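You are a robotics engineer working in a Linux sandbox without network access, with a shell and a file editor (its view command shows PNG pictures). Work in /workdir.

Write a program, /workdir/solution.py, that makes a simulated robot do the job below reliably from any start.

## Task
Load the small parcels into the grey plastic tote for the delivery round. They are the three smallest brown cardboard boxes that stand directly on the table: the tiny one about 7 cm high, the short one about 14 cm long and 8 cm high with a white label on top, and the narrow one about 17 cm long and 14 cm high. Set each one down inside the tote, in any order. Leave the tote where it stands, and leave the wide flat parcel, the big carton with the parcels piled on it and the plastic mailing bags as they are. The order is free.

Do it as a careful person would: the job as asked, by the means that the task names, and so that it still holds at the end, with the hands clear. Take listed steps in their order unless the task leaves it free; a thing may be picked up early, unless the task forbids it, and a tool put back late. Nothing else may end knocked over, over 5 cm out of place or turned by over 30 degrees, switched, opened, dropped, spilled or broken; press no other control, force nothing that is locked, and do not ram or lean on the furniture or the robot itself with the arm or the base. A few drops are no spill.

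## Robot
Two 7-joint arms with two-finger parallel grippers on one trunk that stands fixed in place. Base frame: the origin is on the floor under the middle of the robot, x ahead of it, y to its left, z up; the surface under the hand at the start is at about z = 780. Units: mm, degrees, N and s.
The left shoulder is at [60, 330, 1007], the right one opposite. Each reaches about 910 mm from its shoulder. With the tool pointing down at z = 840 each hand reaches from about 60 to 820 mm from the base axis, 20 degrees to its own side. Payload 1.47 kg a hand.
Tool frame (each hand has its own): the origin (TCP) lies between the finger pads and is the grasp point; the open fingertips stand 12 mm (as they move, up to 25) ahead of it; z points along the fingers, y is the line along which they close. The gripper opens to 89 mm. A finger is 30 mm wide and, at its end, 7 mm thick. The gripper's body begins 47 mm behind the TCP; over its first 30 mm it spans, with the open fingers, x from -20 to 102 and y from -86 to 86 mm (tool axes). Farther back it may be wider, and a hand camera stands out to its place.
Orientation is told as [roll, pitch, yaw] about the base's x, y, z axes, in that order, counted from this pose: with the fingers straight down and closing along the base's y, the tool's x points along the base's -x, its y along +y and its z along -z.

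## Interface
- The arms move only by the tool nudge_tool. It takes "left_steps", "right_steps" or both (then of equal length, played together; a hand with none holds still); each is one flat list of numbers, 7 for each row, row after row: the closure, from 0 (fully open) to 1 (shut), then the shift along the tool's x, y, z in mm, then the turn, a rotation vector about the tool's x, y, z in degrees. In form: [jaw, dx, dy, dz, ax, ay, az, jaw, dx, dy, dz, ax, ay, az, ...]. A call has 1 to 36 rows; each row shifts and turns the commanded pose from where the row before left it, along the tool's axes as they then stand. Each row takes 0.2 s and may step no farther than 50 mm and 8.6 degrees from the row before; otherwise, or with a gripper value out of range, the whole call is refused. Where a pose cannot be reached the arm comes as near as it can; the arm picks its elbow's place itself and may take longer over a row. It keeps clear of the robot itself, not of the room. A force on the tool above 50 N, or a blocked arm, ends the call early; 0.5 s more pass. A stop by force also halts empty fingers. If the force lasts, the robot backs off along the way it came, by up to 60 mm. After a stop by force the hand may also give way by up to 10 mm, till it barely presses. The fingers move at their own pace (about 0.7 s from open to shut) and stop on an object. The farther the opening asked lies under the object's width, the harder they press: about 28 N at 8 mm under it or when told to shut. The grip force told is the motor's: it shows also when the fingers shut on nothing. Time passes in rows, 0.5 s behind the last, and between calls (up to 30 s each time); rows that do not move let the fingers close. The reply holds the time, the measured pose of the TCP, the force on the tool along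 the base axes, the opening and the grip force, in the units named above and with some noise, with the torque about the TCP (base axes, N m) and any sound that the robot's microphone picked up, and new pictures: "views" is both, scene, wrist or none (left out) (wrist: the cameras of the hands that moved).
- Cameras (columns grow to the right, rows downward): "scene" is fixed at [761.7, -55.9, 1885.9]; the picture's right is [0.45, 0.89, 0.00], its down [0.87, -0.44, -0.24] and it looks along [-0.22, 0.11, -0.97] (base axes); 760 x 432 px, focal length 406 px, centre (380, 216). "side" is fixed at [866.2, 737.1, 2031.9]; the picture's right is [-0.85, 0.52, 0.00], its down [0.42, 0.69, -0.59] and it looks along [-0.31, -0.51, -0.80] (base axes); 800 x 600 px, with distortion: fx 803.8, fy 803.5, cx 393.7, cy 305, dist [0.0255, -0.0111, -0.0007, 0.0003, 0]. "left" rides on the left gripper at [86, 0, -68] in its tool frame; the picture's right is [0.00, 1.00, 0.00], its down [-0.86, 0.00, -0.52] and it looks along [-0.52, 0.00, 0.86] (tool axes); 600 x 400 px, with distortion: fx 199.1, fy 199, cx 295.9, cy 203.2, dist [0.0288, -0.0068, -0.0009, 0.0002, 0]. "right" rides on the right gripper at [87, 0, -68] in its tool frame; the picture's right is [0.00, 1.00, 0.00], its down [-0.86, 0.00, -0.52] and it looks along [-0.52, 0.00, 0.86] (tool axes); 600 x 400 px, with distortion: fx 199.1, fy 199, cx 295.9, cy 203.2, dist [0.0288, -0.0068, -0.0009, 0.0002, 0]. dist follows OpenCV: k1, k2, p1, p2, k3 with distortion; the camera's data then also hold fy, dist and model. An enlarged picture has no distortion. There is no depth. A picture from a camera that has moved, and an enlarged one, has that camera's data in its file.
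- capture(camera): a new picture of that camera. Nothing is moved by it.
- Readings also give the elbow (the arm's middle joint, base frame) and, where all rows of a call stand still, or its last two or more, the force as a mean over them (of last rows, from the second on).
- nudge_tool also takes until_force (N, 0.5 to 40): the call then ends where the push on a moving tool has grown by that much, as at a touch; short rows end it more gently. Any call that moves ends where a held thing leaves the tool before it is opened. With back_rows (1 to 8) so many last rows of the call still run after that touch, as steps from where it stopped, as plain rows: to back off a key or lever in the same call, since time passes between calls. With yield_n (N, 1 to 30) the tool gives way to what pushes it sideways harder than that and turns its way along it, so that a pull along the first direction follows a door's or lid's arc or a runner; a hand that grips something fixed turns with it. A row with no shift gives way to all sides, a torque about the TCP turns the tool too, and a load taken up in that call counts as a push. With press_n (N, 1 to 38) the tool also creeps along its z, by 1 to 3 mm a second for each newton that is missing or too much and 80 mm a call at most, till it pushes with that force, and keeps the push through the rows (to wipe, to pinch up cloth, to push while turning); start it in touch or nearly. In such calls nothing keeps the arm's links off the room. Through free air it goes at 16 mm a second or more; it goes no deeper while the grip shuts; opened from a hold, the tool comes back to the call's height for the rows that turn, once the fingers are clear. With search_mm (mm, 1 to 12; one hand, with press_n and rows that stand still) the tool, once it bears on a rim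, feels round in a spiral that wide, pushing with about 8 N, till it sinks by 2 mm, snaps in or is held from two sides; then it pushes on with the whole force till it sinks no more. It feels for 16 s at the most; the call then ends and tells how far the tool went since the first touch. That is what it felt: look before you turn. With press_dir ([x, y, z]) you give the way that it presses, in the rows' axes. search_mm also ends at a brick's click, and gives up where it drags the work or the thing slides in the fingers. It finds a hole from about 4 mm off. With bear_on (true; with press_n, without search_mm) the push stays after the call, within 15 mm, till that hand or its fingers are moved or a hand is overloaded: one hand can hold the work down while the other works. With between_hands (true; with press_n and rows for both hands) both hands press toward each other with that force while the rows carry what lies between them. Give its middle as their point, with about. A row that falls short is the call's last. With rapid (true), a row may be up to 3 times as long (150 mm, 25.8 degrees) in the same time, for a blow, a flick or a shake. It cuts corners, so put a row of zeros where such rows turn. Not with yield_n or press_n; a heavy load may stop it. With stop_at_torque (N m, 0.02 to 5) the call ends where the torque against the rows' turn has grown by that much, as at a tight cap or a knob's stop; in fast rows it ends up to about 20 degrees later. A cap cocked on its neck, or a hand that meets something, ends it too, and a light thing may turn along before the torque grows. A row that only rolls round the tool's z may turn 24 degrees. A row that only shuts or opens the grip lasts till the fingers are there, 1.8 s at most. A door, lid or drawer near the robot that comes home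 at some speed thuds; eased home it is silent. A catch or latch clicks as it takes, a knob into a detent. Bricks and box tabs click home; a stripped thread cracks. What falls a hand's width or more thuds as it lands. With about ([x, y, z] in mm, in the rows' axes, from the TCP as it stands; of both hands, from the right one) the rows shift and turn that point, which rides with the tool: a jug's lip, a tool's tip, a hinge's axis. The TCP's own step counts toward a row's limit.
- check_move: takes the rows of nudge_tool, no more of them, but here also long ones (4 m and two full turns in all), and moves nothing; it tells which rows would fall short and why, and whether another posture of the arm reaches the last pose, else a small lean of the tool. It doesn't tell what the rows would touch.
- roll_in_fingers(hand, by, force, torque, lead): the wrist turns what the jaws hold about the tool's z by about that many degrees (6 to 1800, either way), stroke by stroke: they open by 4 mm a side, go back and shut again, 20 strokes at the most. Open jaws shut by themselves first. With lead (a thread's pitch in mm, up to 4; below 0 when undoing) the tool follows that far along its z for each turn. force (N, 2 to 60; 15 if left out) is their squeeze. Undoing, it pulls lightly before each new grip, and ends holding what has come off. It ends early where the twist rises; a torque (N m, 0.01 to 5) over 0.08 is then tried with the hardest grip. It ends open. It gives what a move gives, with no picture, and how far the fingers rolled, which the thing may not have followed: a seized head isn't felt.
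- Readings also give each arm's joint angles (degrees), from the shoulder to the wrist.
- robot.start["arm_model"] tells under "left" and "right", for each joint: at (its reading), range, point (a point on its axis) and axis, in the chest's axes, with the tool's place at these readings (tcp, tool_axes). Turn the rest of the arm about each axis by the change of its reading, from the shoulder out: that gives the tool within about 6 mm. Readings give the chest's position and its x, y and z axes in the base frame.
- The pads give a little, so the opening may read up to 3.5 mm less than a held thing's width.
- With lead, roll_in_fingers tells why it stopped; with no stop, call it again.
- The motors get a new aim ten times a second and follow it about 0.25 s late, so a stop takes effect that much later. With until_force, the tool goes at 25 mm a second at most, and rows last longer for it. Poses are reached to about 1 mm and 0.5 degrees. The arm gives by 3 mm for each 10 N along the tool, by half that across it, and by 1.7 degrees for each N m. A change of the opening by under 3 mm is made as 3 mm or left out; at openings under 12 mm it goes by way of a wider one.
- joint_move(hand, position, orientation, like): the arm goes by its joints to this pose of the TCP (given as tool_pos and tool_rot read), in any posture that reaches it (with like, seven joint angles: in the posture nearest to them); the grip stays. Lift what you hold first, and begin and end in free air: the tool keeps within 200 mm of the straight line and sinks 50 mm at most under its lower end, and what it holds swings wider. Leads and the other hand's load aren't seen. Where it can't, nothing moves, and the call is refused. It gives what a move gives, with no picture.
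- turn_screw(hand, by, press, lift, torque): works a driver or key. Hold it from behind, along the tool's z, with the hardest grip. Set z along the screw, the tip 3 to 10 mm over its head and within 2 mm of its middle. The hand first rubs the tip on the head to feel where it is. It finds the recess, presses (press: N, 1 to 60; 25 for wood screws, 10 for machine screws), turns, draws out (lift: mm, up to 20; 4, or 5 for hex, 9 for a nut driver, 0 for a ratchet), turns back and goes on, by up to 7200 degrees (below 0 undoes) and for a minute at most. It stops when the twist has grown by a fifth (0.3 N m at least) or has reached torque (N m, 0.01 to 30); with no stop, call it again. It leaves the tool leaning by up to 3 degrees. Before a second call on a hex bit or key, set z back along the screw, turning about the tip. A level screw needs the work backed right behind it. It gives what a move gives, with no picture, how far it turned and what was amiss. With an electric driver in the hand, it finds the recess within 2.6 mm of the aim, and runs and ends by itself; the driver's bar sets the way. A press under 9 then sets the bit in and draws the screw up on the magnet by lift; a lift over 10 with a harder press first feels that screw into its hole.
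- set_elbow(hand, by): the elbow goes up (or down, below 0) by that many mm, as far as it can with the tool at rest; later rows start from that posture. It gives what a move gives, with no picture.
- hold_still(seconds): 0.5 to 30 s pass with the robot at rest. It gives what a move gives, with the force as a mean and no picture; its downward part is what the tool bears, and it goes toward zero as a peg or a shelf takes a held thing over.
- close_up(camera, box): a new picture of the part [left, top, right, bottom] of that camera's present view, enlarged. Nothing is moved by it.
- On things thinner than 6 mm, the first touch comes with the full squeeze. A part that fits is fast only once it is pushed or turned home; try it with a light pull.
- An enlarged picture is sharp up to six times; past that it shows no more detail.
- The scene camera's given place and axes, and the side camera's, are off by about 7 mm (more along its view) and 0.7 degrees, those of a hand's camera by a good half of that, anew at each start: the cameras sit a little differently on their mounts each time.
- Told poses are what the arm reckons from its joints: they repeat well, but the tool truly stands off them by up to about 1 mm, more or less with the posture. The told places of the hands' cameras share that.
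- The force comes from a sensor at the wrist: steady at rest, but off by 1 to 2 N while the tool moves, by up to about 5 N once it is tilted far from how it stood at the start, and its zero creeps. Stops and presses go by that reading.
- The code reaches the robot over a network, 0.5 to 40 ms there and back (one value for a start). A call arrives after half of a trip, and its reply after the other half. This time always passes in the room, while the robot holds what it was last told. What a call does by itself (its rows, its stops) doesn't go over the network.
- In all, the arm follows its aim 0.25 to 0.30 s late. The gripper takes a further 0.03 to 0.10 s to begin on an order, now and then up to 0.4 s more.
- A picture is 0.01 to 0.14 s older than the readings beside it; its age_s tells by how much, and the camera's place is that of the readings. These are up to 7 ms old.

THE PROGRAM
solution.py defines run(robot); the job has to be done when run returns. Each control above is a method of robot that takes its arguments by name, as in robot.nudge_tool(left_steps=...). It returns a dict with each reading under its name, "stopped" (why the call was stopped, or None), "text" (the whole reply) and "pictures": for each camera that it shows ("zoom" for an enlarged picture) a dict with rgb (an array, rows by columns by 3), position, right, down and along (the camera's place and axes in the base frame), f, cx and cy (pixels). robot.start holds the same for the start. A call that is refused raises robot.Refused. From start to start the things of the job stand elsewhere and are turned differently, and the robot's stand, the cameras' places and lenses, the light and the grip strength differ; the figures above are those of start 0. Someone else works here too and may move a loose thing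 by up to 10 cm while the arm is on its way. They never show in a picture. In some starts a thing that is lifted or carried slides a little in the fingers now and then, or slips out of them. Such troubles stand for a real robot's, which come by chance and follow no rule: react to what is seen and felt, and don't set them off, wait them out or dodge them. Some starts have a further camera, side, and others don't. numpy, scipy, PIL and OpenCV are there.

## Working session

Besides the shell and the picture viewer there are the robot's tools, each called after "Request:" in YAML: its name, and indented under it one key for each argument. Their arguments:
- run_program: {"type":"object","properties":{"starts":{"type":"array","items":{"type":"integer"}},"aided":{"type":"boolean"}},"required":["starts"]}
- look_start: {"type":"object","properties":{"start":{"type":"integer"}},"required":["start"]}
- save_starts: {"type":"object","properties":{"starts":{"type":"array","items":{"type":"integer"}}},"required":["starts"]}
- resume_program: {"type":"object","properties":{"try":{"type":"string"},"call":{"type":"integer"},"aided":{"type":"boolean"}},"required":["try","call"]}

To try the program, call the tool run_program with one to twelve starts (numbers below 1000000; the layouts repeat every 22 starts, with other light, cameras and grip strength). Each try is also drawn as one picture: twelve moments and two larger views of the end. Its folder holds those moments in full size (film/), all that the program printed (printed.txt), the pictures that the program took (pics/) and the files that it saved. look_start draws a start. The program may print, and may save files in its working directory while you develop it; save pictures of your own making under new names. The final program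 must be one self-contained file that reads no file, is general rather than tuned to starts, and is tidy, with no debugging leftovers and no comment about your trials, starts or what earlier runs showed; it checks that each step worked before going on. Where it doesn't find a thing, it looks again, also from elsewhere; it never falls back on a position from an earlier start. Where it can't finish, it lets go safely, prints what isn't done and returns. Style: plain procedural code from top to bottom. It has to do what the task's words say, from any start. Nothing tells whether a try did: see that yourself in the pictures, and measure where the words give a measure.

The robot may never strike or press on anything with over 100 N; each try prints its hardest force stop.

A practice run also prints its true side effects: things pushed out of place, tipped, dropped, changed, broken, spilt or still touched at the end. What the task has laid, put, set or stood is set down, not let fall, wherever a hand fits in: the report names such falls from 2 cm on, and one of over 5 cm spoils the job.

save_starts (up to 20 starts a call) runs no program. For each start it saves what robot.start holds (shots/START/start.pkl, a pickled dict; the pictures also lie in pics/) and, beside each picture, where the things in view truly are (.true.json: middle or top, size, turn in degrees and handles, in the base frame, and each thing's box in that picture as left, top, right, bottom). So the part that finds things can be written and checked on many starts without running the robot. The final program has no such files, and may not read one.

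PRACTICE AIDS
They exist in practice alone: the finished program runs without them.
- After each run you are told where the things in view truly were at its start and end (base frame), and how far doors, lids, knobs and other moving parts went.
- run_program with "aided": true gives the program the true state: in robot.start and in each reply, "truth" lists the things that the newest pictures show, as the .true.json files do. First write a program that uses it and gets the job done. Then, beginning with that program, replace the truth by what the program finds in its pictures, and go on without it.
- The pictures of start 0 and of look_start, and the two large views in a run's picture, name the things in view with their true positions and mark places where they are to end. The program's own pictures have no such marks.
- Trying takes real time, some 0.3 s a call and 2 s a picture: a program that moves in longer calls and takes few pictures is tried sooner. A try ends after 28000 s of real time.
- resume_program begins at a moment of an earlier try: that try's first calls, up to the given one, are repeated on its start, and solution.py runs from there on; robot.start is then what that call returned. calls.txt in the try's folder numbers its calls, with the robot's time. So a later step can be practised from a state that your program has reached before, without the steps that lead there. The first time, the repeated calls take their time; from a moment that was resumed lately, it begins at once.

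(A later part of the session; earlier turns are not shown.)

```bash
cd /workdir && cat bak/solution_pure_1840.py | sed -n 1,420p
```

```text
"""Load the three small parcels into the tote.

The hand cameras find the tote, the parcels and their neighbours by fitting boxes of the known sizes to edges and
colours. Each parcel is gripped across its width and lowered by touch onto a free spot in the tote. Whenever a step
goes otherwise than planned, everything is surveyed afresh; a parcel that cannot be gripped where it lies is first
slid clear or stood up. Lengths are in mm, angles in degrees and forces in N.
"""
import collections
import contextlib
import itertools

import cv2
import numpy as np
from scipy.spatial.transform import Rotation

# The things on the table; sizes are length, width, height.
TABLE_Z = 780.0
TOTE_FLOOR = 4.0
TOTE_SIZE = (400.0, 300.0, 180.0)
TOTE_INSIDE = (365.0, 265.0)
TOTE_RIM = 12.5
PARCELS = {"tiny": (100.0, 68.0, 66.0), "short": (142.0, 83.0, 85.0), "narrow": (168.0, 80.0, 139.0)}
LABEL_SIZE = (130.0, 75.0)
FLAT_SIZE = (206.0, 146.0, 62.0)
CARTON_SIZE = (329.0, 240.0, 233.0)
PILE_HEIGHT = 500.0
TABLE_AREA = ((200.0, 1150.0), (-650.0, 450.0))
TABLE_MIDDLE = (690.0, -20.0)

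# Seeing: FOUND and FAINT are the likenesses of a sure and of a doubtful sighting.
EDGE_CONTRAST = 0.03
HAND_SHADE = 0.25
OVERLAP = 6.0
FOUND, FAINT = 0.5, 0.4

# The robot.
FULL_OPENING = 88.7
SHUT_TIP, FINGER_WIDTH = 25.0, 30.0
SHOULDER = {"left": np.array([60.0, 330.0, 1007.0]), "right": np.array([60.0, -330.0, 1007.0])}
WRIST_BACK, WRIST_OFFSET, WRIST_REACH = 247.0, 76.0, 638.0
TRAVEL_Z = 1120.0
TURN_RADIUS = 600.0
PARK = {"left": (330.0, 500.0, 1200.0, 30.0, 0.0), "right": (330.0, -600.0, 1200.0, -45.0, 0.0)}
PARK_JOINTS = {"left": [-10, -26, -15, 101, -7, 104, 6], "right": [5, -18, -38, 91, -11, 103, 11]}
LOOKOUTS = {"left": [(560, 170, 1200, -25, 35), (470, 60, 1200, -55, 25)],
            "right": [(560, 60, 1200, 0, 35), (600, -320, 1200, 15, 40), (420, -250, 1200, 0, 25)]}
FURTHER_LOOKOUTS = [(300, -330, 1170, 30, 25), (560, -450, 1170, -20, 30), (640, -150, 1150, 0, 20),
                    (450, -60, 1150, 60, 25)]

# Handling: TIGHT and TOO_TIGHT are the planning costs of an awkward and of an unsafe move.
GRIP_DEPTH = 31.0
GRIP_FORCE = 9.0
PRESS_FORCE = 12.0
RIM_CLEARANCE = 85.0
TIGHT, TOO_TIGHT = 20.0, 300.0
ROUNDS = 40


# ---------------------------------------------------------------- geometry
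# A box is [x, y, bottom z, yaw, length, width, height]; its length lies along the yaw.
# A pose is [x, y, z, heading, tilt]: the heading is where the hand's camera side faces, and the
# tilt swings the fingertips toward that heading about the line along which the jaws close.

def wrap(angle, period=360.0):
    return (angle + period / 2) % period - period / 2


def turn_xy(xy, yaw):
    c, s = np.cos(np.radians(yaw)), np.sin(np.radians(yaw))
    return np.stack([c * xy[..., 0] - s * xy[..., 1], s * xy[..., 0] + c * xy[..., 1]], -1)


def box_points(box, unit):
    """Base-frame points from coordinates that run -1..1 along and across the box and 0..1 up it."""
    box = np.asarray(box, float)[..., None, :]
    xy = box[..., :2] + turn_xy(unit[:, :2] * box[..., 4:6] / 2, box[..., 3])
    return np.concatenate([xy, box[..., 2:3] + unit[:, 2:] * box[..., 6:]], -1)


def outline_distance(points, box, size):
    """Signed horizontal distance from points to a rectangle of this size set at the box."""
    d = np.abs(turn_xy(points[..., :2] - box[..., None, :2], -box[..., None, 3])) - np.asarray(size) / 2
    return np.linalg.norm(np.maximum(d, 0), axis=-1) + np.minimum(d.max(-1), 0)


def column_gap(balls, sideways, top):
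    """Least gap between balls (x, y, z, radius) and an upright solid with a level top."""
    up = balls[..., 2] - top
    gap = np.hypot(np.maximum(sideways, 0), np.maximum(up, 0)) + np.minimum(np.maximum(sideways, up), 0)
    return (gap - balls[..., 3]).min(-1)


def box_gap(balls, box):
    sideways = outline_distance(balls, box, box[..., None, 4:6])
    return column_gap(balls, sideways, box[..., None, 2] + box[..., None, 6])


def tote_gap(balls, tote):
    sideways = np.maximum(outline_distance(balls, tote, tote[4:6]), -outline_distance(balls, tote, TOTE_INSIDE))
    return column_gap(balls, sideways, tote[2] + tote[6])


def others(world, *names):
    return {name: box for name, box in world.items() if name not in names}


def bulk(name, box):
    """The room that a thing takes up: the carton counts with its bulging sides and its pile."""
    return np.array([*box[:4], *(box[4:6] + 4), PILE_HEIGHT]) if name == "carton" else box


def fixed_gap(world, balls):
    """Least gap between balls and any of these things."""
    gaps = [tote_gap(balls, box) if name == "tote" else box_gap(balls, bulk(name, box)) for name, box in world.items()]
    return np.min(gaps + [np.full(balls.shape[:-2], np.inf)], axis=0)


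def in_tote(box, tote):
    return outline_distance(box[None, :3], tote, TOTE_INSIDE)[0] < 0


def is_loaded(world, name):
    return name in world and in_tote(world[name], world["tote"])


def aligned(box, like):
    """The box with its yaw told the same way round as another's."""
    period = 90 if box[4] - box[5] < 5 else 180
    return np.array([*box[:3], like[3] + wrap(box[3] - like[3], period), *box[4:]])


def displacement(box, before):
    """How far the corner that has moved most has moved."""
    corners = np.array(list(itertools.product((-1, 1), (-1, 1), (0,))))
    return np.linalg.norm(box_points(aligned(box, before), corners) - box_points(before, corners), axis=1).max()


def around(box, radius):
    return [(middle - radius, middle + radius) for middle in box[:2]]


def tool_axes(pose):
    """Rotation matrices whose columns are the tool's x, y and z."""
    h, t = np.radians(pose[..., 3]), np.radians(pose[..., 4])
    x = np.stack([np.cos(h) * np.cos(t), np.sin(h) * np.cos(t), np.sin(t)], -1)
    z = np.stack([np.cos(h) * np.sin(t), np.sin(h) * np.sin(t), -np.cos(t)], -1)
    return np.stack([x, np.cross(z, x), z], -1)


def wrist_place(hand, position, axis):
    """Where the wrist joint lies for a tool along this axis, with its offset turned to the shoulder."""
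    back = position - WRIST_BACK * axis
    inward = SHOULDER[hand] - back
    inward -= axis * np.sum(inward * axis, -1, keepdims=True)
    return back + WRIST_OFFSET * inward / np.linalg.norm(inward, axis=-1, keepdims=True)


def stretch(hand, position, axis):
    """How far the wrist would lie beyond comfortable reach (below 0: within it)."""
    return np.linalg.norm(wrist_place(hand, position, axis) - SHOULDER[hand], axis=-1) - WRIST_REACH


def bearing(hand, pose):
    return np.degrees(np.arctan2(pose[..., 1] - SHOULDER[hand][1], pose[..., 0] - SHOULDER[hand][0]))


def twist(hand, pose):
    """The heading counted from the middle of the last joint's range."""
    return wrap(pose[..., 3] - bearing(hand, pose))


def hand_balls(hand, pose, opening):
    """Balls (x, y, z, radius) that cover the fingers, the palm, the camera, the wrist and the forearm."""
    finger = [(x, y, z, r) for x in (-11, 11) for y, z, r in ((4, 12, 4), (7, -2, 7), (7, -18, 7), (11, -34, 10))]
    finger += [(0, 21, -52, 13), (0, 30, -70, 13), (0, 15, -86, 11)]
    balls = [(x, side * (opening / 2 + y), z, r) for x, y, z, r in finger for side in (-1, 1)]
    balls += [(x, y, z, 17) for x in (-17, 17) for y in (-39, 0, 39) for z in (-66, -95, -125)]
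    balls += [(-42, -10, -102, 18), (-42, 10, -102, 18), (86, 0, -68, 19), (66, 0, -92, 9), (48, 0, -112, 9)]
    balls += [(0, 0, z, 50) for z in (-165, -200, -240)]
    balls = np.array(balls, float)
    axes = tool_axes(pose)
    centres = pose[..., None, :3] + balls[:, :3] @ np.swapaxes(axes, -1, -2)
    wrist = wrist_place(hand, pose[..., :3], axes[..., 2])[..., None, :]
    forearm = wrist + np.array([[0.0], [0.12], [0.25]]) * (SHOULDER[hand] + [0, 0, 200] - wrist)
    centres = np.concatenate([centres, forearm], -2)
    radii = np.broadcast_to(np.append(balls[:, 3], [50] * 3), centres.shape[:-1])
    return np.concatenate([centres, radii[..., None]], -1)


def parcel_balls(box):
    """Points over the foot of a parcel, as balls without radius."""
    ring = [(u, v, 0.1) for u in np.linspace(-1, 1, 7) for v in (-1, 0, 1)]
    points = box_points(box, np.array(ring))
    return np.concatenate([points, np.zeros_like(points[..., :1])], -1)


# ---------------------------------------------------------------- pictures

def project(view, points):
    """Pixels and depths of base-frame points."""
    local = (points - view["position"]) @ view["axes"].T
    return view["centre"] + view["focal"] * local[..., :2] / np.maximum(local[..., 2:], 1), local[..., 2]


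def sample(image, pixels):
    """Values of an image at pixels of any shape; zero outside it."""
    rows = pixels.reshape(len(pixels), -1, 2).astype(np.float32)
    return cv2.remap(image, rows, None, cv2.INTER_LINEAR).reshape(pixels.shape[:-1] + image.shape[2:])


def blur(image, sigma):
    return cv2.GaussianBlur(image, (0, 0), sigma)


def tones(rgb):
    """Log brightness and two log colour ratios."""
    red, green, blue = np.moveaxis(np.log(rgb + 3), -1, 0)
    return np.dstack([green, red - green, green - blue])


def edge_field(rgb):
    """Thin edges as vectors at twice their normal's angle, with a length that saturates at 1."""
    smooth = tones(blur(rgb, 1.0) + 4) * np.float32([1, 3, 2])
    dy, dx = np.gradient(smooth, axis=(0, 1))
    field = np.dstack([(dx * dx - dy * dy).sum(-1), (2 * dx * dy).sum(-1)])
    power = np.linalg.norm(field, axis=-1) + 1e-9
    ridge = (power / cv2.dilate(power, np.ones((3, 3)))) ** 3
    return field * (ridge / (power + EDGE_CONTRAST ** 2))[..., None]


def materials(rgb, table):
    """How much each pixel looks like a parcel (cardboard or label) and like grey plastic, given the table's tones."""
    light, red, yellow = np.moveaxis(tones(blur(rgb, 1.2)) - table, -1, 0)
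    card = np.minimum((red - 0.3 * yellow - 0.03) / 0.015, (yellow - red + 0.15) / 0.05)
    neutral = np.minimum((-0.1 - yellow) / 0.05, (0.1 - np.abs(red + 0.11)) / 0.03)
    label, plastic = np.minimum(neutral, light / 0.15), np.minimum(neutral, 0.5 + (light - blur(light, 8)) / 0.2)
    maps = {"parcel": np.maximum(card, label), "card": card, "plastic": plastic}
    maps = {name: np.float32(np.clip(image, -1, 1)) for name, image in maps.items()}
    slopes = {name + " slope": 3 * np.dstack(np.gradient(blur(image, 2.4))[::-1]) for name, image in maps.items()}
    return maps | slopes


def table_tones(view):
    """The commonest tones among the pixels that show the middle of the table, the greyest ones left aside."""
    points = np.dstack(np.meshgrid(np.arange(520, 950, 6), np.arange(-500, 250, 6), [TABLE_Z]))
    pixels, depth = project(view, points)
    shown = sample(tones(blur(view["rgb"], 1.2)), pixels)[in_view(view, pixels, depth)]
    yellowish = shown[:, 2] > np.percentile(shown[:, 2], 15)
    alike = np.linalg.norm(shown[::10, None, 1:] - shown[:, 1:], axis=-1) < 0.03
    return np.median(shown[alike[(alike & yellowish).sum(1).argmax()]], axis=0)


def view_from(picture):
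    """An undistorted picture with its camera and its edges, thin and widened."""
    focal, centre = np.array([picture["f"], picture.get("fy", picture["f"])]), np.array([picture["cx"], picture["cy"]])
    lens = np.array([[focal[0], 0, centre[0]], [0, focal[1], centre[1]], [0, 0, 1]])
    rgb = np.asarray(picture["rgb"], np.float32)
    distortion = np.array(picture.get("dist", np.zeros(5)), float)
    warp, _ = cv2.initUndistortRectifyMap(lens, distortion, None, lens, rgb.shape[1::-1], cv2.CV_32FC2)
    rgb = cv2.remap(rgb, warp, None, cv2.INTER_LINEAR, borderMode=cv2.BORDER_REPLICATE)
    clear = sample(np.pad(np.full(np.subtract(rgb.shape[:2], 8), 5000, np.float32), 4), warp)
    thin = edge_field(rgb)
    wide = 4 * blur(thin, 2.5)
    wide /= np.maximum(np.linalg.norm(wide, axis=-1, keepdims=True), 1)
    return {"position": np.array(picture["position"], float), "focal": focal, "centre": centre, "rgb": rgb,
            "axes": np.array([picture["right"], picture["down"], picture["along"]], float),
            "thin": 1.2 * blur(thin, 0.8), "wide": wide, "clear": clear}


def edge_match(view, lines, width, material=None, sides=None):
    """For each piece of these polylines: how well an edge lies on it, with the material on its inner side,
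    and the length of it that is seen."""
    pixels, depth = project(view, lines)
    middle, depth = (pixels[..., 1:, :] + pixels[..., :-1, :]) / 2, np.minimum(depth[..., 1:], depth[..., :-1])
    du, dv = np.moveaxis(np.diff(pixels, axis=-2), -1, 0)
    square = du * du + dv * dv + 1e-9
    field = sample(view[width], middle)
    match = (field[..., 0] * (dv * dv - du * du) - 2 * field[..., 1] * du * dv) / square
    if material:
        slope, inward = sample(view[material + " slope"], middle), middle.mean((1, 2), keepdims=True) - middle
        side = sides[:, None] * np.sign(inward[..., 0] * dv - inward[..., 1] * du)
        match = match + 0.5 * side * (slope[..., 0] * dv - slope[..., 1] * du) / np.sqrt(square)
    return match, np.sqrt(square) * depth / view["focal"][0] * in_view(view, middle, depth)


def in_view(view, pixels, depth):
    return (depth > 20) & (depth < sample(view["clear"], pixels) + 5)


def polylines(segments, pieces):
    segments = np.array(segments, float)
    return np.linspace(segments[:, 0], segments[:, 1], pieces + 1, axis=1)


def climb(score, starts, unit, steps):
    """Raise a score by moving each start along the rows of unit, in ever finer steps."""
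    moves = np.array(list(itertools.product((0, -1, 1), repeat=len(unit)))) @ unit
    for step in steps:
        for _ in range(6):
            tried = starts[:, None] + step * moves
            scores = score(tried.reshape(-1, tried.shape[-1])).reshape(tried.shape[:2])
            starts = tried[np.arange(len(tried)), scores.argmax(1)]
            if not scores.argmax(1).any():
                break
    return starts, scores.max(1)


def mount_error(views):
    """How far the hand's camera sits from its told place (tool axes), judged by the wide open fingers."""
    y = FULL_OPENING / 2
    outline = np.array([[(-14, y, -25), (-14, y, -7)], [(-14, y, -7), (-14, y, 11)], [(-13, y, 11.5), (12, y, 11.5)],
                        [(14, y + 2.5, 12), (14, y + 7, 12)], [(14, y + 8, 10), (14, y + 8, -2)],
                        [(14, y + 10, -6), (14, y + 10, -24)]])
    lines = polylines(np.concatenate([outline, outline * [1, -1, 1]]), 8)

    def score(errors, width):
        total = 0
        for view in views:
            position, axes = view["tool"]
            match, weight = edge_match(view, (lines - errors[:, None, None]) @ axes.T + position, width)
            total = total + (match * weight).sum((1, 2))
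        return total

    grid = np.array(list(itertools.product(range(-12, 13, 2), repeat=3)), float)
    errors = grid[np.argsort(-score(grid, "wide"))[:8]]
    errors, _ = climb(lambda e: score(e, "wide"), errors, np.eye(3), (1.5, 0.7))
    errors, scores = climb(lambda e: score(e, "thin"), errors, np.eye(3), (0.5, 0.25, 0.1))
    return errors[scores.argmax()]


# ---------------------------------------------------------------- finding boxes

def hide_hand(view, opening):
    """Mark the part of a hand's picture that its own palm and fingers cover."""
    half = opening / 2
    finger = np.array([(x, y, z) for x in (-16, 16) for y, z in ((half - 1, 15), (half + 10, 15), (half - 4, -45),
                                                                 (half + 38, -48))])
    palm = np.array([(x, y, z) for y in (-60, 60) for x, z in ((-30, -50), (39, -50), (39, -70), (-30, -70))])
    for part in (finger, finger * [1, -1, 1], palm):
        pixels, _ = project(view, view["tool"][0] + part @ view["tool"][1].T)
        cv2.fillConvexPoly(view["clear"], cv2.convexHull(np.round(pixels).astype(np.int32)), 0)


def solids(world):
    """The world as plain boxes: the tote as its four walls, the carton with its pile."""
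    boxes = [bulk(name, box) for name, box in others(world, "tote").items()]
    for axis, side in itertools.product((0, 1), (-1, 1) if "tote" in world else ()):
        wall = world["tote"].copy()
        wall[:2] += turn_xy(np.eye(2)[axis] * side * (wall[4 + axis] - TOTE_RIM) / 2, wall[3])
        wall[4 + axis] = TOTE_RIM
        boxes.append(wall)
    return boxes


def behind(view, world):
    """The view with everything hidden that lies behind these things."""
    height, width = view["clear"].shape
    pixels = np.dstack(np.meshgrid(np.arange(1, width, 3), np.arange(1, height, 3)))
    rays = (pixels - view["centre"]) / view["focal"] @ view["axes"][:2] + view["axes"][2]
    depth = np.full(rays.shape[:2], np.inf, np.float32)
    for box in solids(world):
        local = np.dstack([turn_xy(rays, -box[3]), rays[..., 2]]) + 1e-9
        middle = np.append(turn_xy(box[:2] - view["position"][:2], -box[3]), box[2] + box[6] / 2 - view["position"][2])
        reach = np.abs(box[4:] / 2 / local)
        enter, leave = (middle / local - reach).max(-1), (middle / local + reach).min(-1)
        depth = np.where((enter < leave) & (enter > 0), np.minimum(depth, enter), depth).astype(np.float32)
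    depth = cv2.erode(cv2.resize(depth, (width, height), interpolation=cv2.INTER_NEAREST), np.ones((7, 7)))
    return dict(view, clear=np.minimum(view["clear"], depth))


def material_of(name):
    return {"tote": "plastic", "carton": "card"}.get(name, "parcel")


def rectangle(u, v):
    corners = [(u, v, 1), (-u, v, 1), (-u, -v, 1), (u, -v, 1)]
    return list(zip(corners, corners[1:] + corners[:1]))


def shape_of(name, size):
    """A thing's edges and colour spots in box coordinates, each with the faces from which it can be seen
    and with a sign: 1 where the thing's material lies on or within it, -1 where it must not."""
    if name == "tote":
        edges = rectangle(*(1 - 3 / size[:2])) + rectangle(*(1 - 2 * TOTE_RIM / size[:2]))
        spots = polylines(rectangle(*(1 - (TOTE_RIM + 1) / size[:2])), 8)[:, 1:].reshape(-1, 3)
        return polylines(edges, 10), np.array([[0, 0, 1]]), np.repeat([1, -1], 4), spots, np.array([[0, 0, 1]]), 1
    shrink = 1 - 4 / size
    corners = list(itertools.product((-1, 1), repeat=3))
    edges = [(a, b) for a, b in itertools.combinations(corners, 2) if np.dot(a, b) == 1]
    faces = [np.add(a, b) // 2 for a, b in edges]
    if tuple(size) == PARCELS.get(name):
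        label, seam = rectangle(*(LABEL_SIZE / size[:2] / shrink[:2])), rectangle(0.9, 2 / size[1])[::2]
        marks = label if name == "short" else seam
        edges, faces = edges + marks, faces + [(0, 0, 1)] * len(marks)
    normals = np.repeat(np.array([(0, 0, 1), (1, 0, 0), (-1, 0, 0), (0, 1, 0), (0, -1, 0)]), 9, axis=0)
    spots = np.array([np.insert(pair, np.abs(normal).argmax(), normal.sum())
                      for normal in normals[::9] for pair in itertools.product((-0.75, 0.0, 0.75), repeat=2)])
    low = spots[:, 2] < 0
    beside = spots[low] + 0.3 * normals[low] - [0, 0, 0.25]
    signs = np.repeat([1, -1], [len(spots), len(beside)])
    spots, normals = np.concatenate([spots, beside]), np.concatenate([normals, normals[low]])
    lines, spots = [(points * shrink + [0, 0, 1]) / [1, 1, 2] for points in (polylines(edges, 6), spots)]
    return lines, np.array(faces), np.ones(len(lines)), spots, normals, signs


def likeness(views, name, shape, boxes, width):
    """How well each box agrees with the edges and the colours of the views; about 1 at best."""
    if len(boxes) > 2000:
        return np.concatenate([likeness(views, name, shape, part, width) for part in np.array_split(boxes, 2)])
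    lines, line_faces, line_signs, spots, spot_faces, spot_signs = shape
    lines = box_points(boxes, lines.reshape(-1, 3)).reshape((-1,) + lines.shape)
    spots = box_points(boxes, spots)
    edge, edge_weight, colour, colour_weight = 0, boxes[:, 4] * len(views) / 2, 0, 2 * len(views)
    for view in views:
        eye = view["position"] - boxes[:, :3] - boxes[:, 6:] * [0, 0, 0.5]
        eye = np.column_stack([turn_xy(eye, -boxes[:, 3]), eye[:, 2]])[:, None] / boxes[:, None, 4:] * 2
        match, weight = edge_match(view, lines, width, material_of(name), line_signs)
        weight *= ((eye * line_faces).max(-1) > 1.05)[..., None]
        edge, edge_weight = edge + (match * weight).sum((1, 2)), edge_weight + weight.sum((1, 2))
        pixels, depth = project(view, spots)
```

```bash
cd /workdir && cat bak/solution_pure_1840.py | sed -n 420,800p
```

```text
        pixels, depth = project(view, spots)
        weight = np.clip(((eye * spot_faces).sum(-1) - 1) / np.linalg.norm(eye, axis=-1) * 2, 0, 1)
        weight = weight * in_view(view, pixels, depth)
        match = sample(view[material_of(name)], pixels) * spot_signs
        colour, colour_weight = colour + (match * weight).sum(1), colour_weight + weight.sum(1)
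    return edge / edge_weight + 0.3 * colour / colour_weight


def best_fit(views, name, world, boxes, spacing):
    """Settle the likeliest few of these boxes onto the edges near them; the best one and its likeness."""
    shape = shape_of(name, boxes[0, 4:])
    unit = np.eye(7)[[0, 1, 3]] * [1, 1, 1, np.degrees(2 / boxes[0, 4]), 1, 1, 1]
    boxes = boxes[np.argsort(-likeness(views, name, shape, boxes, "wide"))]
    starts = []
    while len(boxes) and len(starts) < 8:
        starts.append(boxes[0])
        apart = np.abs(boxes[:, :2] - boxes[0, :2]).max(1) > 1.5 * spacing
        boxes = boxes[apart | (np.abs(wrap(boxes[:, 3] - boxes[0, 3], 180)) > 20)]
    steps = (spacing / 2, spacing / 4)
    boxes, _ = climb(lambda b: likeness(views, name, shape, b, "wide"), np.array(starts), unit, steps)
    boxes, scores = climb(lambda b: likeness(views, name, shape, b, "thin"), boxes, unit, (3, 1.2, 0.5, 0.2))
    if name != "tote":
        scores -= np.clip(-fixed_gap(world, parcel_balls(boxes)) - OVERLAP, 0, 20) / 40
    return boxes[scores.argmax()], scores.max()


def track(views, name, world):
    """The best fit of a known thing close to where it was last seen, and its likeness."""
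    box = world[name]
    turn = np.degrees(2 / box[4])
    shifts = [(x, y, 0, a * turn, 0, 0, 0) for x, y, a in itertools.product(range(-12, 13, 3), repeat=3) if abs(a) < 7]
    rest = others(world, name)
    return best_fit([behind(view, rest) for view in views], name, rest, box + shifts, 3.0)


def search(views, name, size, world, area, turns=(0, 180)):
    """The likeliest place in the area for a thing of this size that keeps clear of the known things."""
    views = [behind(view, world) for view in views]
    step = 6 + size[0] / 35
    places = np.array(list(itertools.product(*[np.arange(low, high, step) for low, high in area], [TABLE_Z])))
    room = np.full(len(places), np.inf)
    for other, box in world.items() if name != "tote" else ():
        gap = outline_distance(places, box, box[4:6])
        if other == "tote":
            inside = -outline_distance(places, box, TOTE_INSIDE)
            places[inside > 0, 2] += TOTE_FLOOR
            gap = np.maximum(gap, inside)
        room = np.minimum(room, gap)
    core = np.array([(u, v, w) for u, v in ((0, 0), (1, 0), (-1, 0), (0, 1), (0, -1)) for w in (0.1, 1)])
    core *= (0.35 * size[1], 0.35 * size[1], size[2])
    votes, seen = 0, 0
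    for view in views:
        pixels, depth = project(view, places + core[:, None])
        visible = in_view(view, pixels, depth)
        votes = votes + (visible * sample(view[material_of(name)], pixels)).sum(0)
        seen = seen + visible.sum(0)
    places = places[(votes > (-0.4 if name == "tote" else 0.2) * seen) & (room > size[1] / 2 - 20)]
    yaws = np.arange(*turns, np.degrees(2 * step / size[0]))
    boxes = np.array([[*place, yaw, *size] for place in places for yaw in yaws])
    return best_fit(views, name, world, boxes, step) if len(boxes) else (None, 0.0)


# ---------------------------------------------------------------- planning

def opening_for(box):
    return min(FULL_OPENING, box[5] + 11)


def grasp_pose(box, grip):
    """The pose for a grip [flip, tilt, setback]; the setback is toward the end that the hand leans over."""
    flip, tilt, setback = grip
    heading = box[..., 3] + flip
    xy = box[..., :2] + turn_xy(np.array([-setback, 0.0]), heading)
    z = box[..., 2] + box[..., 6] - (GRIP_DEPTH - 0.35 * tilt)
    return np.concatenate([xy, np.stack([z, heading, np.full_like(z, tilt)], -1)], -1)


def crowding(gap):
    """A cost that is small for a roomy gap and steep for a tight one."""
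    return np.exp(np.minimum((12 - gap) / 4, 12))


def reach_cost(hand, pose, rise):
    """Cost of a pose that must be held from this far above all the way down."""
    axis = tool_axes(pose)[..., 2]
    over = np.maximum(stretch(hand, pose[..., :3], axis), stretch(hand, pose[..., :3] + [0, 0, rise], axis))
    return crowding(12 - 2 * over) * np.where(over > 8, 1e3, 0.3) + crowding(162 - np.abs(twist(hand, pose)))


def grips_for(world, name, moving):
    """The cheapest grip for each hand and each way round, as (cost, hand, grip)."""
    box = world[name]
    grips = []
    for hand, flip in itertools.product(SHOULDER, (0, 180)):
        choices = [(flip, tilt, share * box[4]) for tilt in range(0, 45, 5) for share in np.linspace(-0.27, 0.27, 7)]
        poses = np.array([grasp_pose(box, grip) for grip in choices])
        balls = hand_balls(hand, poses, opening_for(box))
        cost = crowding(fixed_gap(others(world, *moving), balls)) + reach_cost(hand, poses, 65)
        cost += [tilt / 15 + (setback / 18) ** 2 for _, tilt, setback in choices]
        crowded = cost + sum(crowding(box_gap(balls, world[other])) for other in moving if other != name)
        grips += [(cost[i], hand, choices[i]) for i in {int(np.argmin(cost)), int(np.argmin(crowded))}]
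    least = min(cost for cost, _, _ in grips)
    return [grip for grip in grips if grip[0] < 2 * least + 10]


def moves_for(world, name, moving, grips, snags):
    """Candidate ways of putting one parcel into the tote, with the cost of each on its own."""
    box, tote = world[name], world["tote"]
    cells = np.array(list(itertools.product(range(-132, 133, 12), range(-84, 85, 12), (0, 90, 180, 270))), float)
    spots = np.tile(box, (len(cells), 1))
    spots[:, :2] = tote[:2] + turn_xy(cells[:, :2], tote[3])
    spots[:, 2] = TABLE_Z + TOTE_FLOOR
    spots[:, 3] = tote[3] + cells[:, 2]
    spots = spots[tote_gap(parcel_balls(spots), tote) > 6]
    moves = []
    for pick_cost, hand, grip in grips:
        poses = grasp_pose(spots, grip)
        balls = np.concatenate([hand_balls(hand, poses, opening_for(box)), parcel_balls(spots)], -2)
        costs = pick_cost + crowding(fixed_gap(others(world, *moving), balls)) + reach_cost(hand, poses, 150)
        pick = grasp_pose(box, grip)
        costs += ((twist(hand, poses) - twist(hand, pick)) / 170) ** 2
        costs += sum(15.0 * (np.linalg.norm(spots[:, :2] - snag[:2], axis=1) < 50) for snag in snags)
        pick_balls = hand_balls(hand, pick, opening_for(box))
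        blocked = {other: crowding(box_gap(pick_balls, world[other])) for other in moving if other != name}
        moves += [{"name": name, "hand": hand, "grip": grip, "spot": spot, "balls": b, "cost": c, "blocked": blocked}
                  for spot, b, c in zip(spots, balls, costs)]
    least = min(m["cost"] for m in moves)
    return [m for m in moves if m["cost"] < 2 * least + 20]


def best_move(world, moving, snags, first=None, grips=None):
    """The first move of the roomiest way to load all of these parcels, shunning the spots where one got snagged."""
    moves = {name: moves_for(world, name, moving, grips if name == first else grips_for(world, name, moving), snags)
             for name in moving}
    spots = {name: np.array([m["spot"] for m in moves[name]]) for name in moving}
    balls = {name: np.array([m["balls"] for m in moves[name]], np.float32) for name in moving}
    random = np.random.default_rng(0)
    best = (np.inf, None)
    for order in itertools.permutations(moving):
        if first not in (None, order[0]):
            continue
        own = [np.array([m["cost"] + sum(m["blocked"][later] for later in order[k + 1:]) for m in moves[name]])
               for k, name in enumerate(order)]

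        def total(chosen):
            cost = sum(own[k][chosen[k]] for k in range(len(order)))
            for i, k in itertools.combinations(range(len(order)), 2):
                cost = cost + crowding(box_gap(balls[order[k]][chosen[k]], spots[order[i]][chosen[i]]))
            return cost

        drawn = np.array([random.integers(len(costs), size=3000) for costs in own])
        for chosen in drawn.T[np.argsort(total(drawn))[:3]].tolist():
            for k in list(range(len(order))) * 2:
                chosen[k] = int(np.argmin(total(chosen[:k] + [np.arange(len(own[k]))] + chosen[k + 1:])))
            best = min(best, (float(total(chosen)), moves[order[0]][chosen[0]]), key=lambda pair: pair[0])
    return best[1]


def fingertip_poses(points, headings, tilts, edge):
    """For each heading and tilt, the poses that put an edge of the shut fingertips (1: the one on the camera's side)
    on the points."""
    poses = np.array([[[*point, heading, tilt] for point in points] for heading in headings for tilt in tilts], float)
    axes = tool_axes(poses)
    poses[..., :3] -= SHUT_TIP * axes[..., 2] + edge * FINGER_WIDTH / 2 * axes[..., 0]
    return poses


def roomiest(world, hand, paths):
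    """The cheapest of these paths for a shut hand, as (cost, path)."""
    costs = (crowding(fixed_gap(world, hand_balls(hand, paths, 0))) + reach_cost(hand, paths, 65)).max(1)
    costs += np.abs(paths[:, 0, 4]) / 30
    return costs.min(), paths[costs.argmin()]


def off_middle(world, box):
    """How far a parcel is from the middle of the tote if it lies in it, else from the open middle of the table."""
    return np.linalg.norm(box[:2] - (world["tote"][:2] if in_tote(box, world["tote"]) else TABLE_MIDDLE))


def clearing_shift(world, hand, box, grip):
    """The sideways shift that brings a rising parcel in from the table's near and left edges and keeps it from
    catching on the tote's lip or on the pile on the carton."""
    distances = np.array([0, 15, 30, 50, 75, 100])
    shifts = turn_xy(np.outer(distances, [1.0, 0.0]), np.arange(0, 360, 20)[:, None])
    boxes = box + np.pad(shifts, ((0, 0), (0, 0), (0, 5)))
    balls = np.concatenate([hand_balls(hand, grasp_pose(boxes, grip), box[5]), parcel_balls(boxes)], -2)
    costs = np.cumsum(crowding(fixed_gap(world, balls)), axis=1) + distances / 20
    costs += crowding(fixed_gap({name: world[name] for name in ("tote", "carton")}, parcel_balls(boxes)) - 18)
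    toward_edges = np.maximum((boxes[..., :2] - TABLE_MIDDLE) * [-1, 1], 0)
    costs += np.maximum(np.linalg.norm(toward_edges, axis=-1) - 130, 0) / 10 * (not in_tote(box, world["tote"]))
    return shifts[np.unravel_index(costs.argmin(), costs.shape)]


def keeps_off_the_edge(world, before, after):
    allowed = max(off_middle(world, before) - np.linalg.norm(after[:2] - before[:2]) / 2, 130)
    return in_tote(before, world["tote"]) or off_middle(world, after) < allowed


def best_roll(world, name):
    """The roomiest way to stand a lying parcel up between two fingertips, as (cost, each hand's path)."""
    box, rest = world[name], others(world, name)
    best = (np.inf, None)
    for quarter in range(4):
        yaw, (length, width) = box[3] + 90 * quarter, np.roll(box[4:6], quarter)
        along, across = turn_xy(np.eye(2), yaw)
        standing = np.array([*(box[:2] + along * (length + box[6]) / 2), box[2], yaw + 90, width, box[6], length])
        if abs(across[1]) < 0.4 or not keeps_off_the_edge(world, box, standing):
            continue
        arc = turn_xy(np.array([25 - length, box[6] / 2]), -np.linspace(0, 90, 16))
        arc = np.column_stack([box[:2] + along * (length / 2 + arc[:, :1]), box[2] + arc[:, 1]])
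        cost, paths = crowding(fixed_gap(rest, parcel_balls(standing))), {}
        for hand, side in (("left", np.sign(across[1])), ("right", -np.sign(across[1]))):
            points = arc + np.append(side * across * (width / 2 + 12), 0)
            headings = yaw - 90 * side + np.array([0, -25, 25, -50, 50])
            hand_cost, paths[hand] = roomiest(rest, hand, fingertip_poses(points, headings, (15, 25, 35, 45), 1))
            cost += hand_cost
        best = min(best, (cost, paths), key=lambda way: way[0])
    return best


def is_too_wide(box):
    return box[5] > FULL_OPENING


def grip_cost(world, name):
    """How hard it is to grip a parcel where it is, among all that stands round it."""
    return np.inf if is_too_wide(world[name]) else min(cost for cost, _, _ in grips_for(world, name, [name]))


def grip_costs(world, names):
    """How hard each of these parcels is to grip once the easier ones among them are out of its way."""
    costs = {}
    for _ in names:
        rest = others(world, *[name for name in costs if costs[name] < TOO_TIGHT])
        cost, name = min((grip_cost(rest, name), name) for name in names if name not in costs)
        costs[name] = cost
    return costs


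def best_drag(world, name):
    """The roomiest way to slide a parcel by its top to where it is easier to take, as (cost, hand, path)."""
    box, rest = world[name], others(world, name)
    best = (np.inf, None, None)
    for angle, distance in itertools.product(np.arange(0, 360, 22.5), (35, 65, 100, 140, 180)):
        way = turn_xy(np.array([1.0, 0.0]), box[3] + angle)
        boxes = box + np.outer(np.linspace(0, distance, 5), [*way, 0, 0, 0, 0, 0])
        gaps = fixed_gap(rest, parcel_balls(boxes))
        if gaps.min() < min(gaps[0] - 2, 6) or not keeps_off_the_edge(world, box, boxes[-1]):
            continue
        # A tall parcel is pressed behind its middle, or it would topple.
        half = 1 / np.abs(turn_xy(way, -box[3]) / box[4:6] * 2).max()
        points = boxes[:, :3] + [*(-way * np.clip(box[6] / 2 - half, 0, half - 12)), box[6]]
        paths = np.concatenate([fingertip_poses(points, range(0, 360, 30), tilts, edge)
                                for tilts, edge in (([0], 0), ([15, 30], -1), ([-15, -30], 1))])
        moved = world | {name: boxes[-1]}
        after = best_roll(moved, name)[0] if is_too_wide(box) else grip_cost(moved, name)
        after = min(after, TOO_TIGHT / 2) + off_middle(world, boxes[-1]) / 30
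        for hand in SHOULDER:
            cost, path = roomiest(rest, hand, paths)
            best = min(best, (cost + after, hand, path), key=lambda drag: drag[0])
    return best


# ---------------------------------------------------------------- motion

def tool_frame(reading, hand):
    angles = Rotation.from_euler("xyz", reading[hand + "_tool_rot"], degrees=True)
    return np.array(reading[hand + "_tool_pos"], float), angles.as_matrix() @ np.diag([-1.0, 1.0, -1.0])


def present_pose(reading, hand):
    position, axes = tool_frame(reading, hand)
    heading = np.degrees(np.arctan2(axes[0, 1], -axes[1, 1]))
    return np.append(position, [heading, np.degrees(np.arcsin(axes[2, 0]))])


def reachable_axes(hand, pose):
    """The pose's axes, leaned away from the shoulder as little as it takes to be within reach."""
    axes = tool_axes(pose)
    hinge = np.append(turn_xy(np.array([0.0, -1.0]), bearing(hand, pose)), 0)
    leaned = Rotation.from_rotvec(np.arange(0, 40, 0.5)[:, None] * hinge, degrees=True).as_matrix() @ axes
    over = stretch(hand, pose[:3], leaned[:, :, 2])
    return leaned[np.argmin(np.maximum(over, 8))]


def path_rows(reading, hand, poses, jaw, step):
    """Rows that lead through the poses without turning the last joint through its end stop."""
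    position, axes = tool_frame(reading, hand)
    here = present_pose(reading, hand)
    joint = reading[hand + "_joint angles"][6] * (1 if hand == "left" else -1)
    here[3] = bearing(hand, here) + joint + wrap(twist(hand, here) - joint)
    rows = []
    for pose in poses:
        there = np.array(pose, float)
        there[3] = bearing(hand, there) + twist(hand, there)
        count = int(np.ceil(max(np.linalg.norm((there - here)[:3]) / step, np.linalg.norm((there - here)[3:]) / 8, 1)))
        for between in np.linspace(here, there, count + 1)[1:]:
            goal = reachable_axes(hand, between)
            turn = Rotation.from_matrix(axes.T @ goal).as_rotvec(degrees=True)
            parts = int(np.linalg.norm(turn) // 8.5) + 1
            for _ in range(parts):
                rows.append([jaw, *(axes.T @ (between[:3] - position) / parts), *(turn / parts)])
                axes = axes @ Rotation.from_rotvec(turn / parts, degrees=True).as_matrix()
            position = between[:3]
        here = there
    return rows


def shift_rows(state, hand, shifts):
    """Rows that shift a hand by these base-frame steps without turning it."""
    return [[state["jaw"][hand], *shift, 0, 0, 0] for shift in shifts @ tool_frame(state["reading"], hand)[1]]


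def play(state, rows, **options):
    """Run each hand's rows, in as many calls as it takes; False if a call was stopped."""
    for i in range(0, max(map(len, rows.values())), 36):
        steps = {hand + "_steps": np.ravel(rows[hand][i:i + 36]).astype(float).tolist() for hand in rows}
        state["reading"] = state["robot"].nudge_tool(**steps, **options)
        if state["reading"]["stopped"]:
            return False
    return True


def move(state, hand, *poses, step=45.0, **options):
    rows = path_rows(state["reading"], hand, poses, state["jaw"][hand], step)
    return play(state, {hand: rows + shift_rows(state, hand, np.zeros((3, 3)))}, **options)


def set_jaws(state, hand, opening):
    jaw = float(np.clip(1 - opening / FULL_OPENING, 0, 1))
    if jaw != state["jaw"][hand]:
        state["jaw"][hand] = jaw
        play(state, {hand: shift_rows(state, hand, np.zeros((3, 3)))})


def raise_elbow(state, hand):
    """Keep the forearm off the tote: the elbow sinks while the hand turns."""
    state["reading"] = state["robot"].set_elbow(hand=hand, by=400)


def at_height(pose, z):
    return np.array([pose[0], pose[1], z, pose[3], pose[4]], float)


def drawn_in(hand, pose):
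    """The pose pulled toward the shoulder, to where the hand has room to turn."""
    out = pose[:2] - SHOULDER[hand][:2]
    return np.append(SHOULDER[hand][:2] + out * min(1.0, TURN_RADIUS / np.linalg.norm(out)), pose[2:])


def travel(state, hand, pose, height=TRAVEL_Z, **options):
    """Go to a pose by way of the free air above everything on the table."""
    here = present_pose(state["reading"], hand)
    up, over = at_height(here, max(height, here[2])), at_height(pose, max(height, pose[2]))
    way = [up, drawn_in(hand, up), drawn_in(hand, over), over, np.array(pose, float)]
    return move(state, hand, *[b for a, b in zip([here] + way, way) if np.abs(b - a).max() > 0.1], **options)


def park(state, hand):
    """Move a hand out of the way and unwind its shoulder, which creeps round from move to move."""
    if np.linalg.norm(present_pose(state["reading"], hand)[:3] - PARK[hand][:3]) > 20:
        travel(state, hand, PARK[hand])
    robot, reading = state["robot"], state["reading"]
    if np.abs(np.subtract(reading[hand + "_joint angles"], PARK_JOINTS[hand])).max() > 35:
        with contextlib.suppress(robot.Refused):
            state["reading"] = robot.joint_move(hand=hand, position=list(reading[hand + "_tool_pos"]),
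                                                orientation=list(reading[hand + "_tool_rot"]), like=PARK_JOINTS[hand])


def make_room_for(state, hand):
    park(state, "left" if hand == "right" else "right")


# ---------------------------------------------------------------- looking

def photograph(state, camera):
    return view_from(state["robot"].capture(camera=camera)["pictures"][camera])


def hand_photograph(state, hand):
    reading = state["reading"]
```

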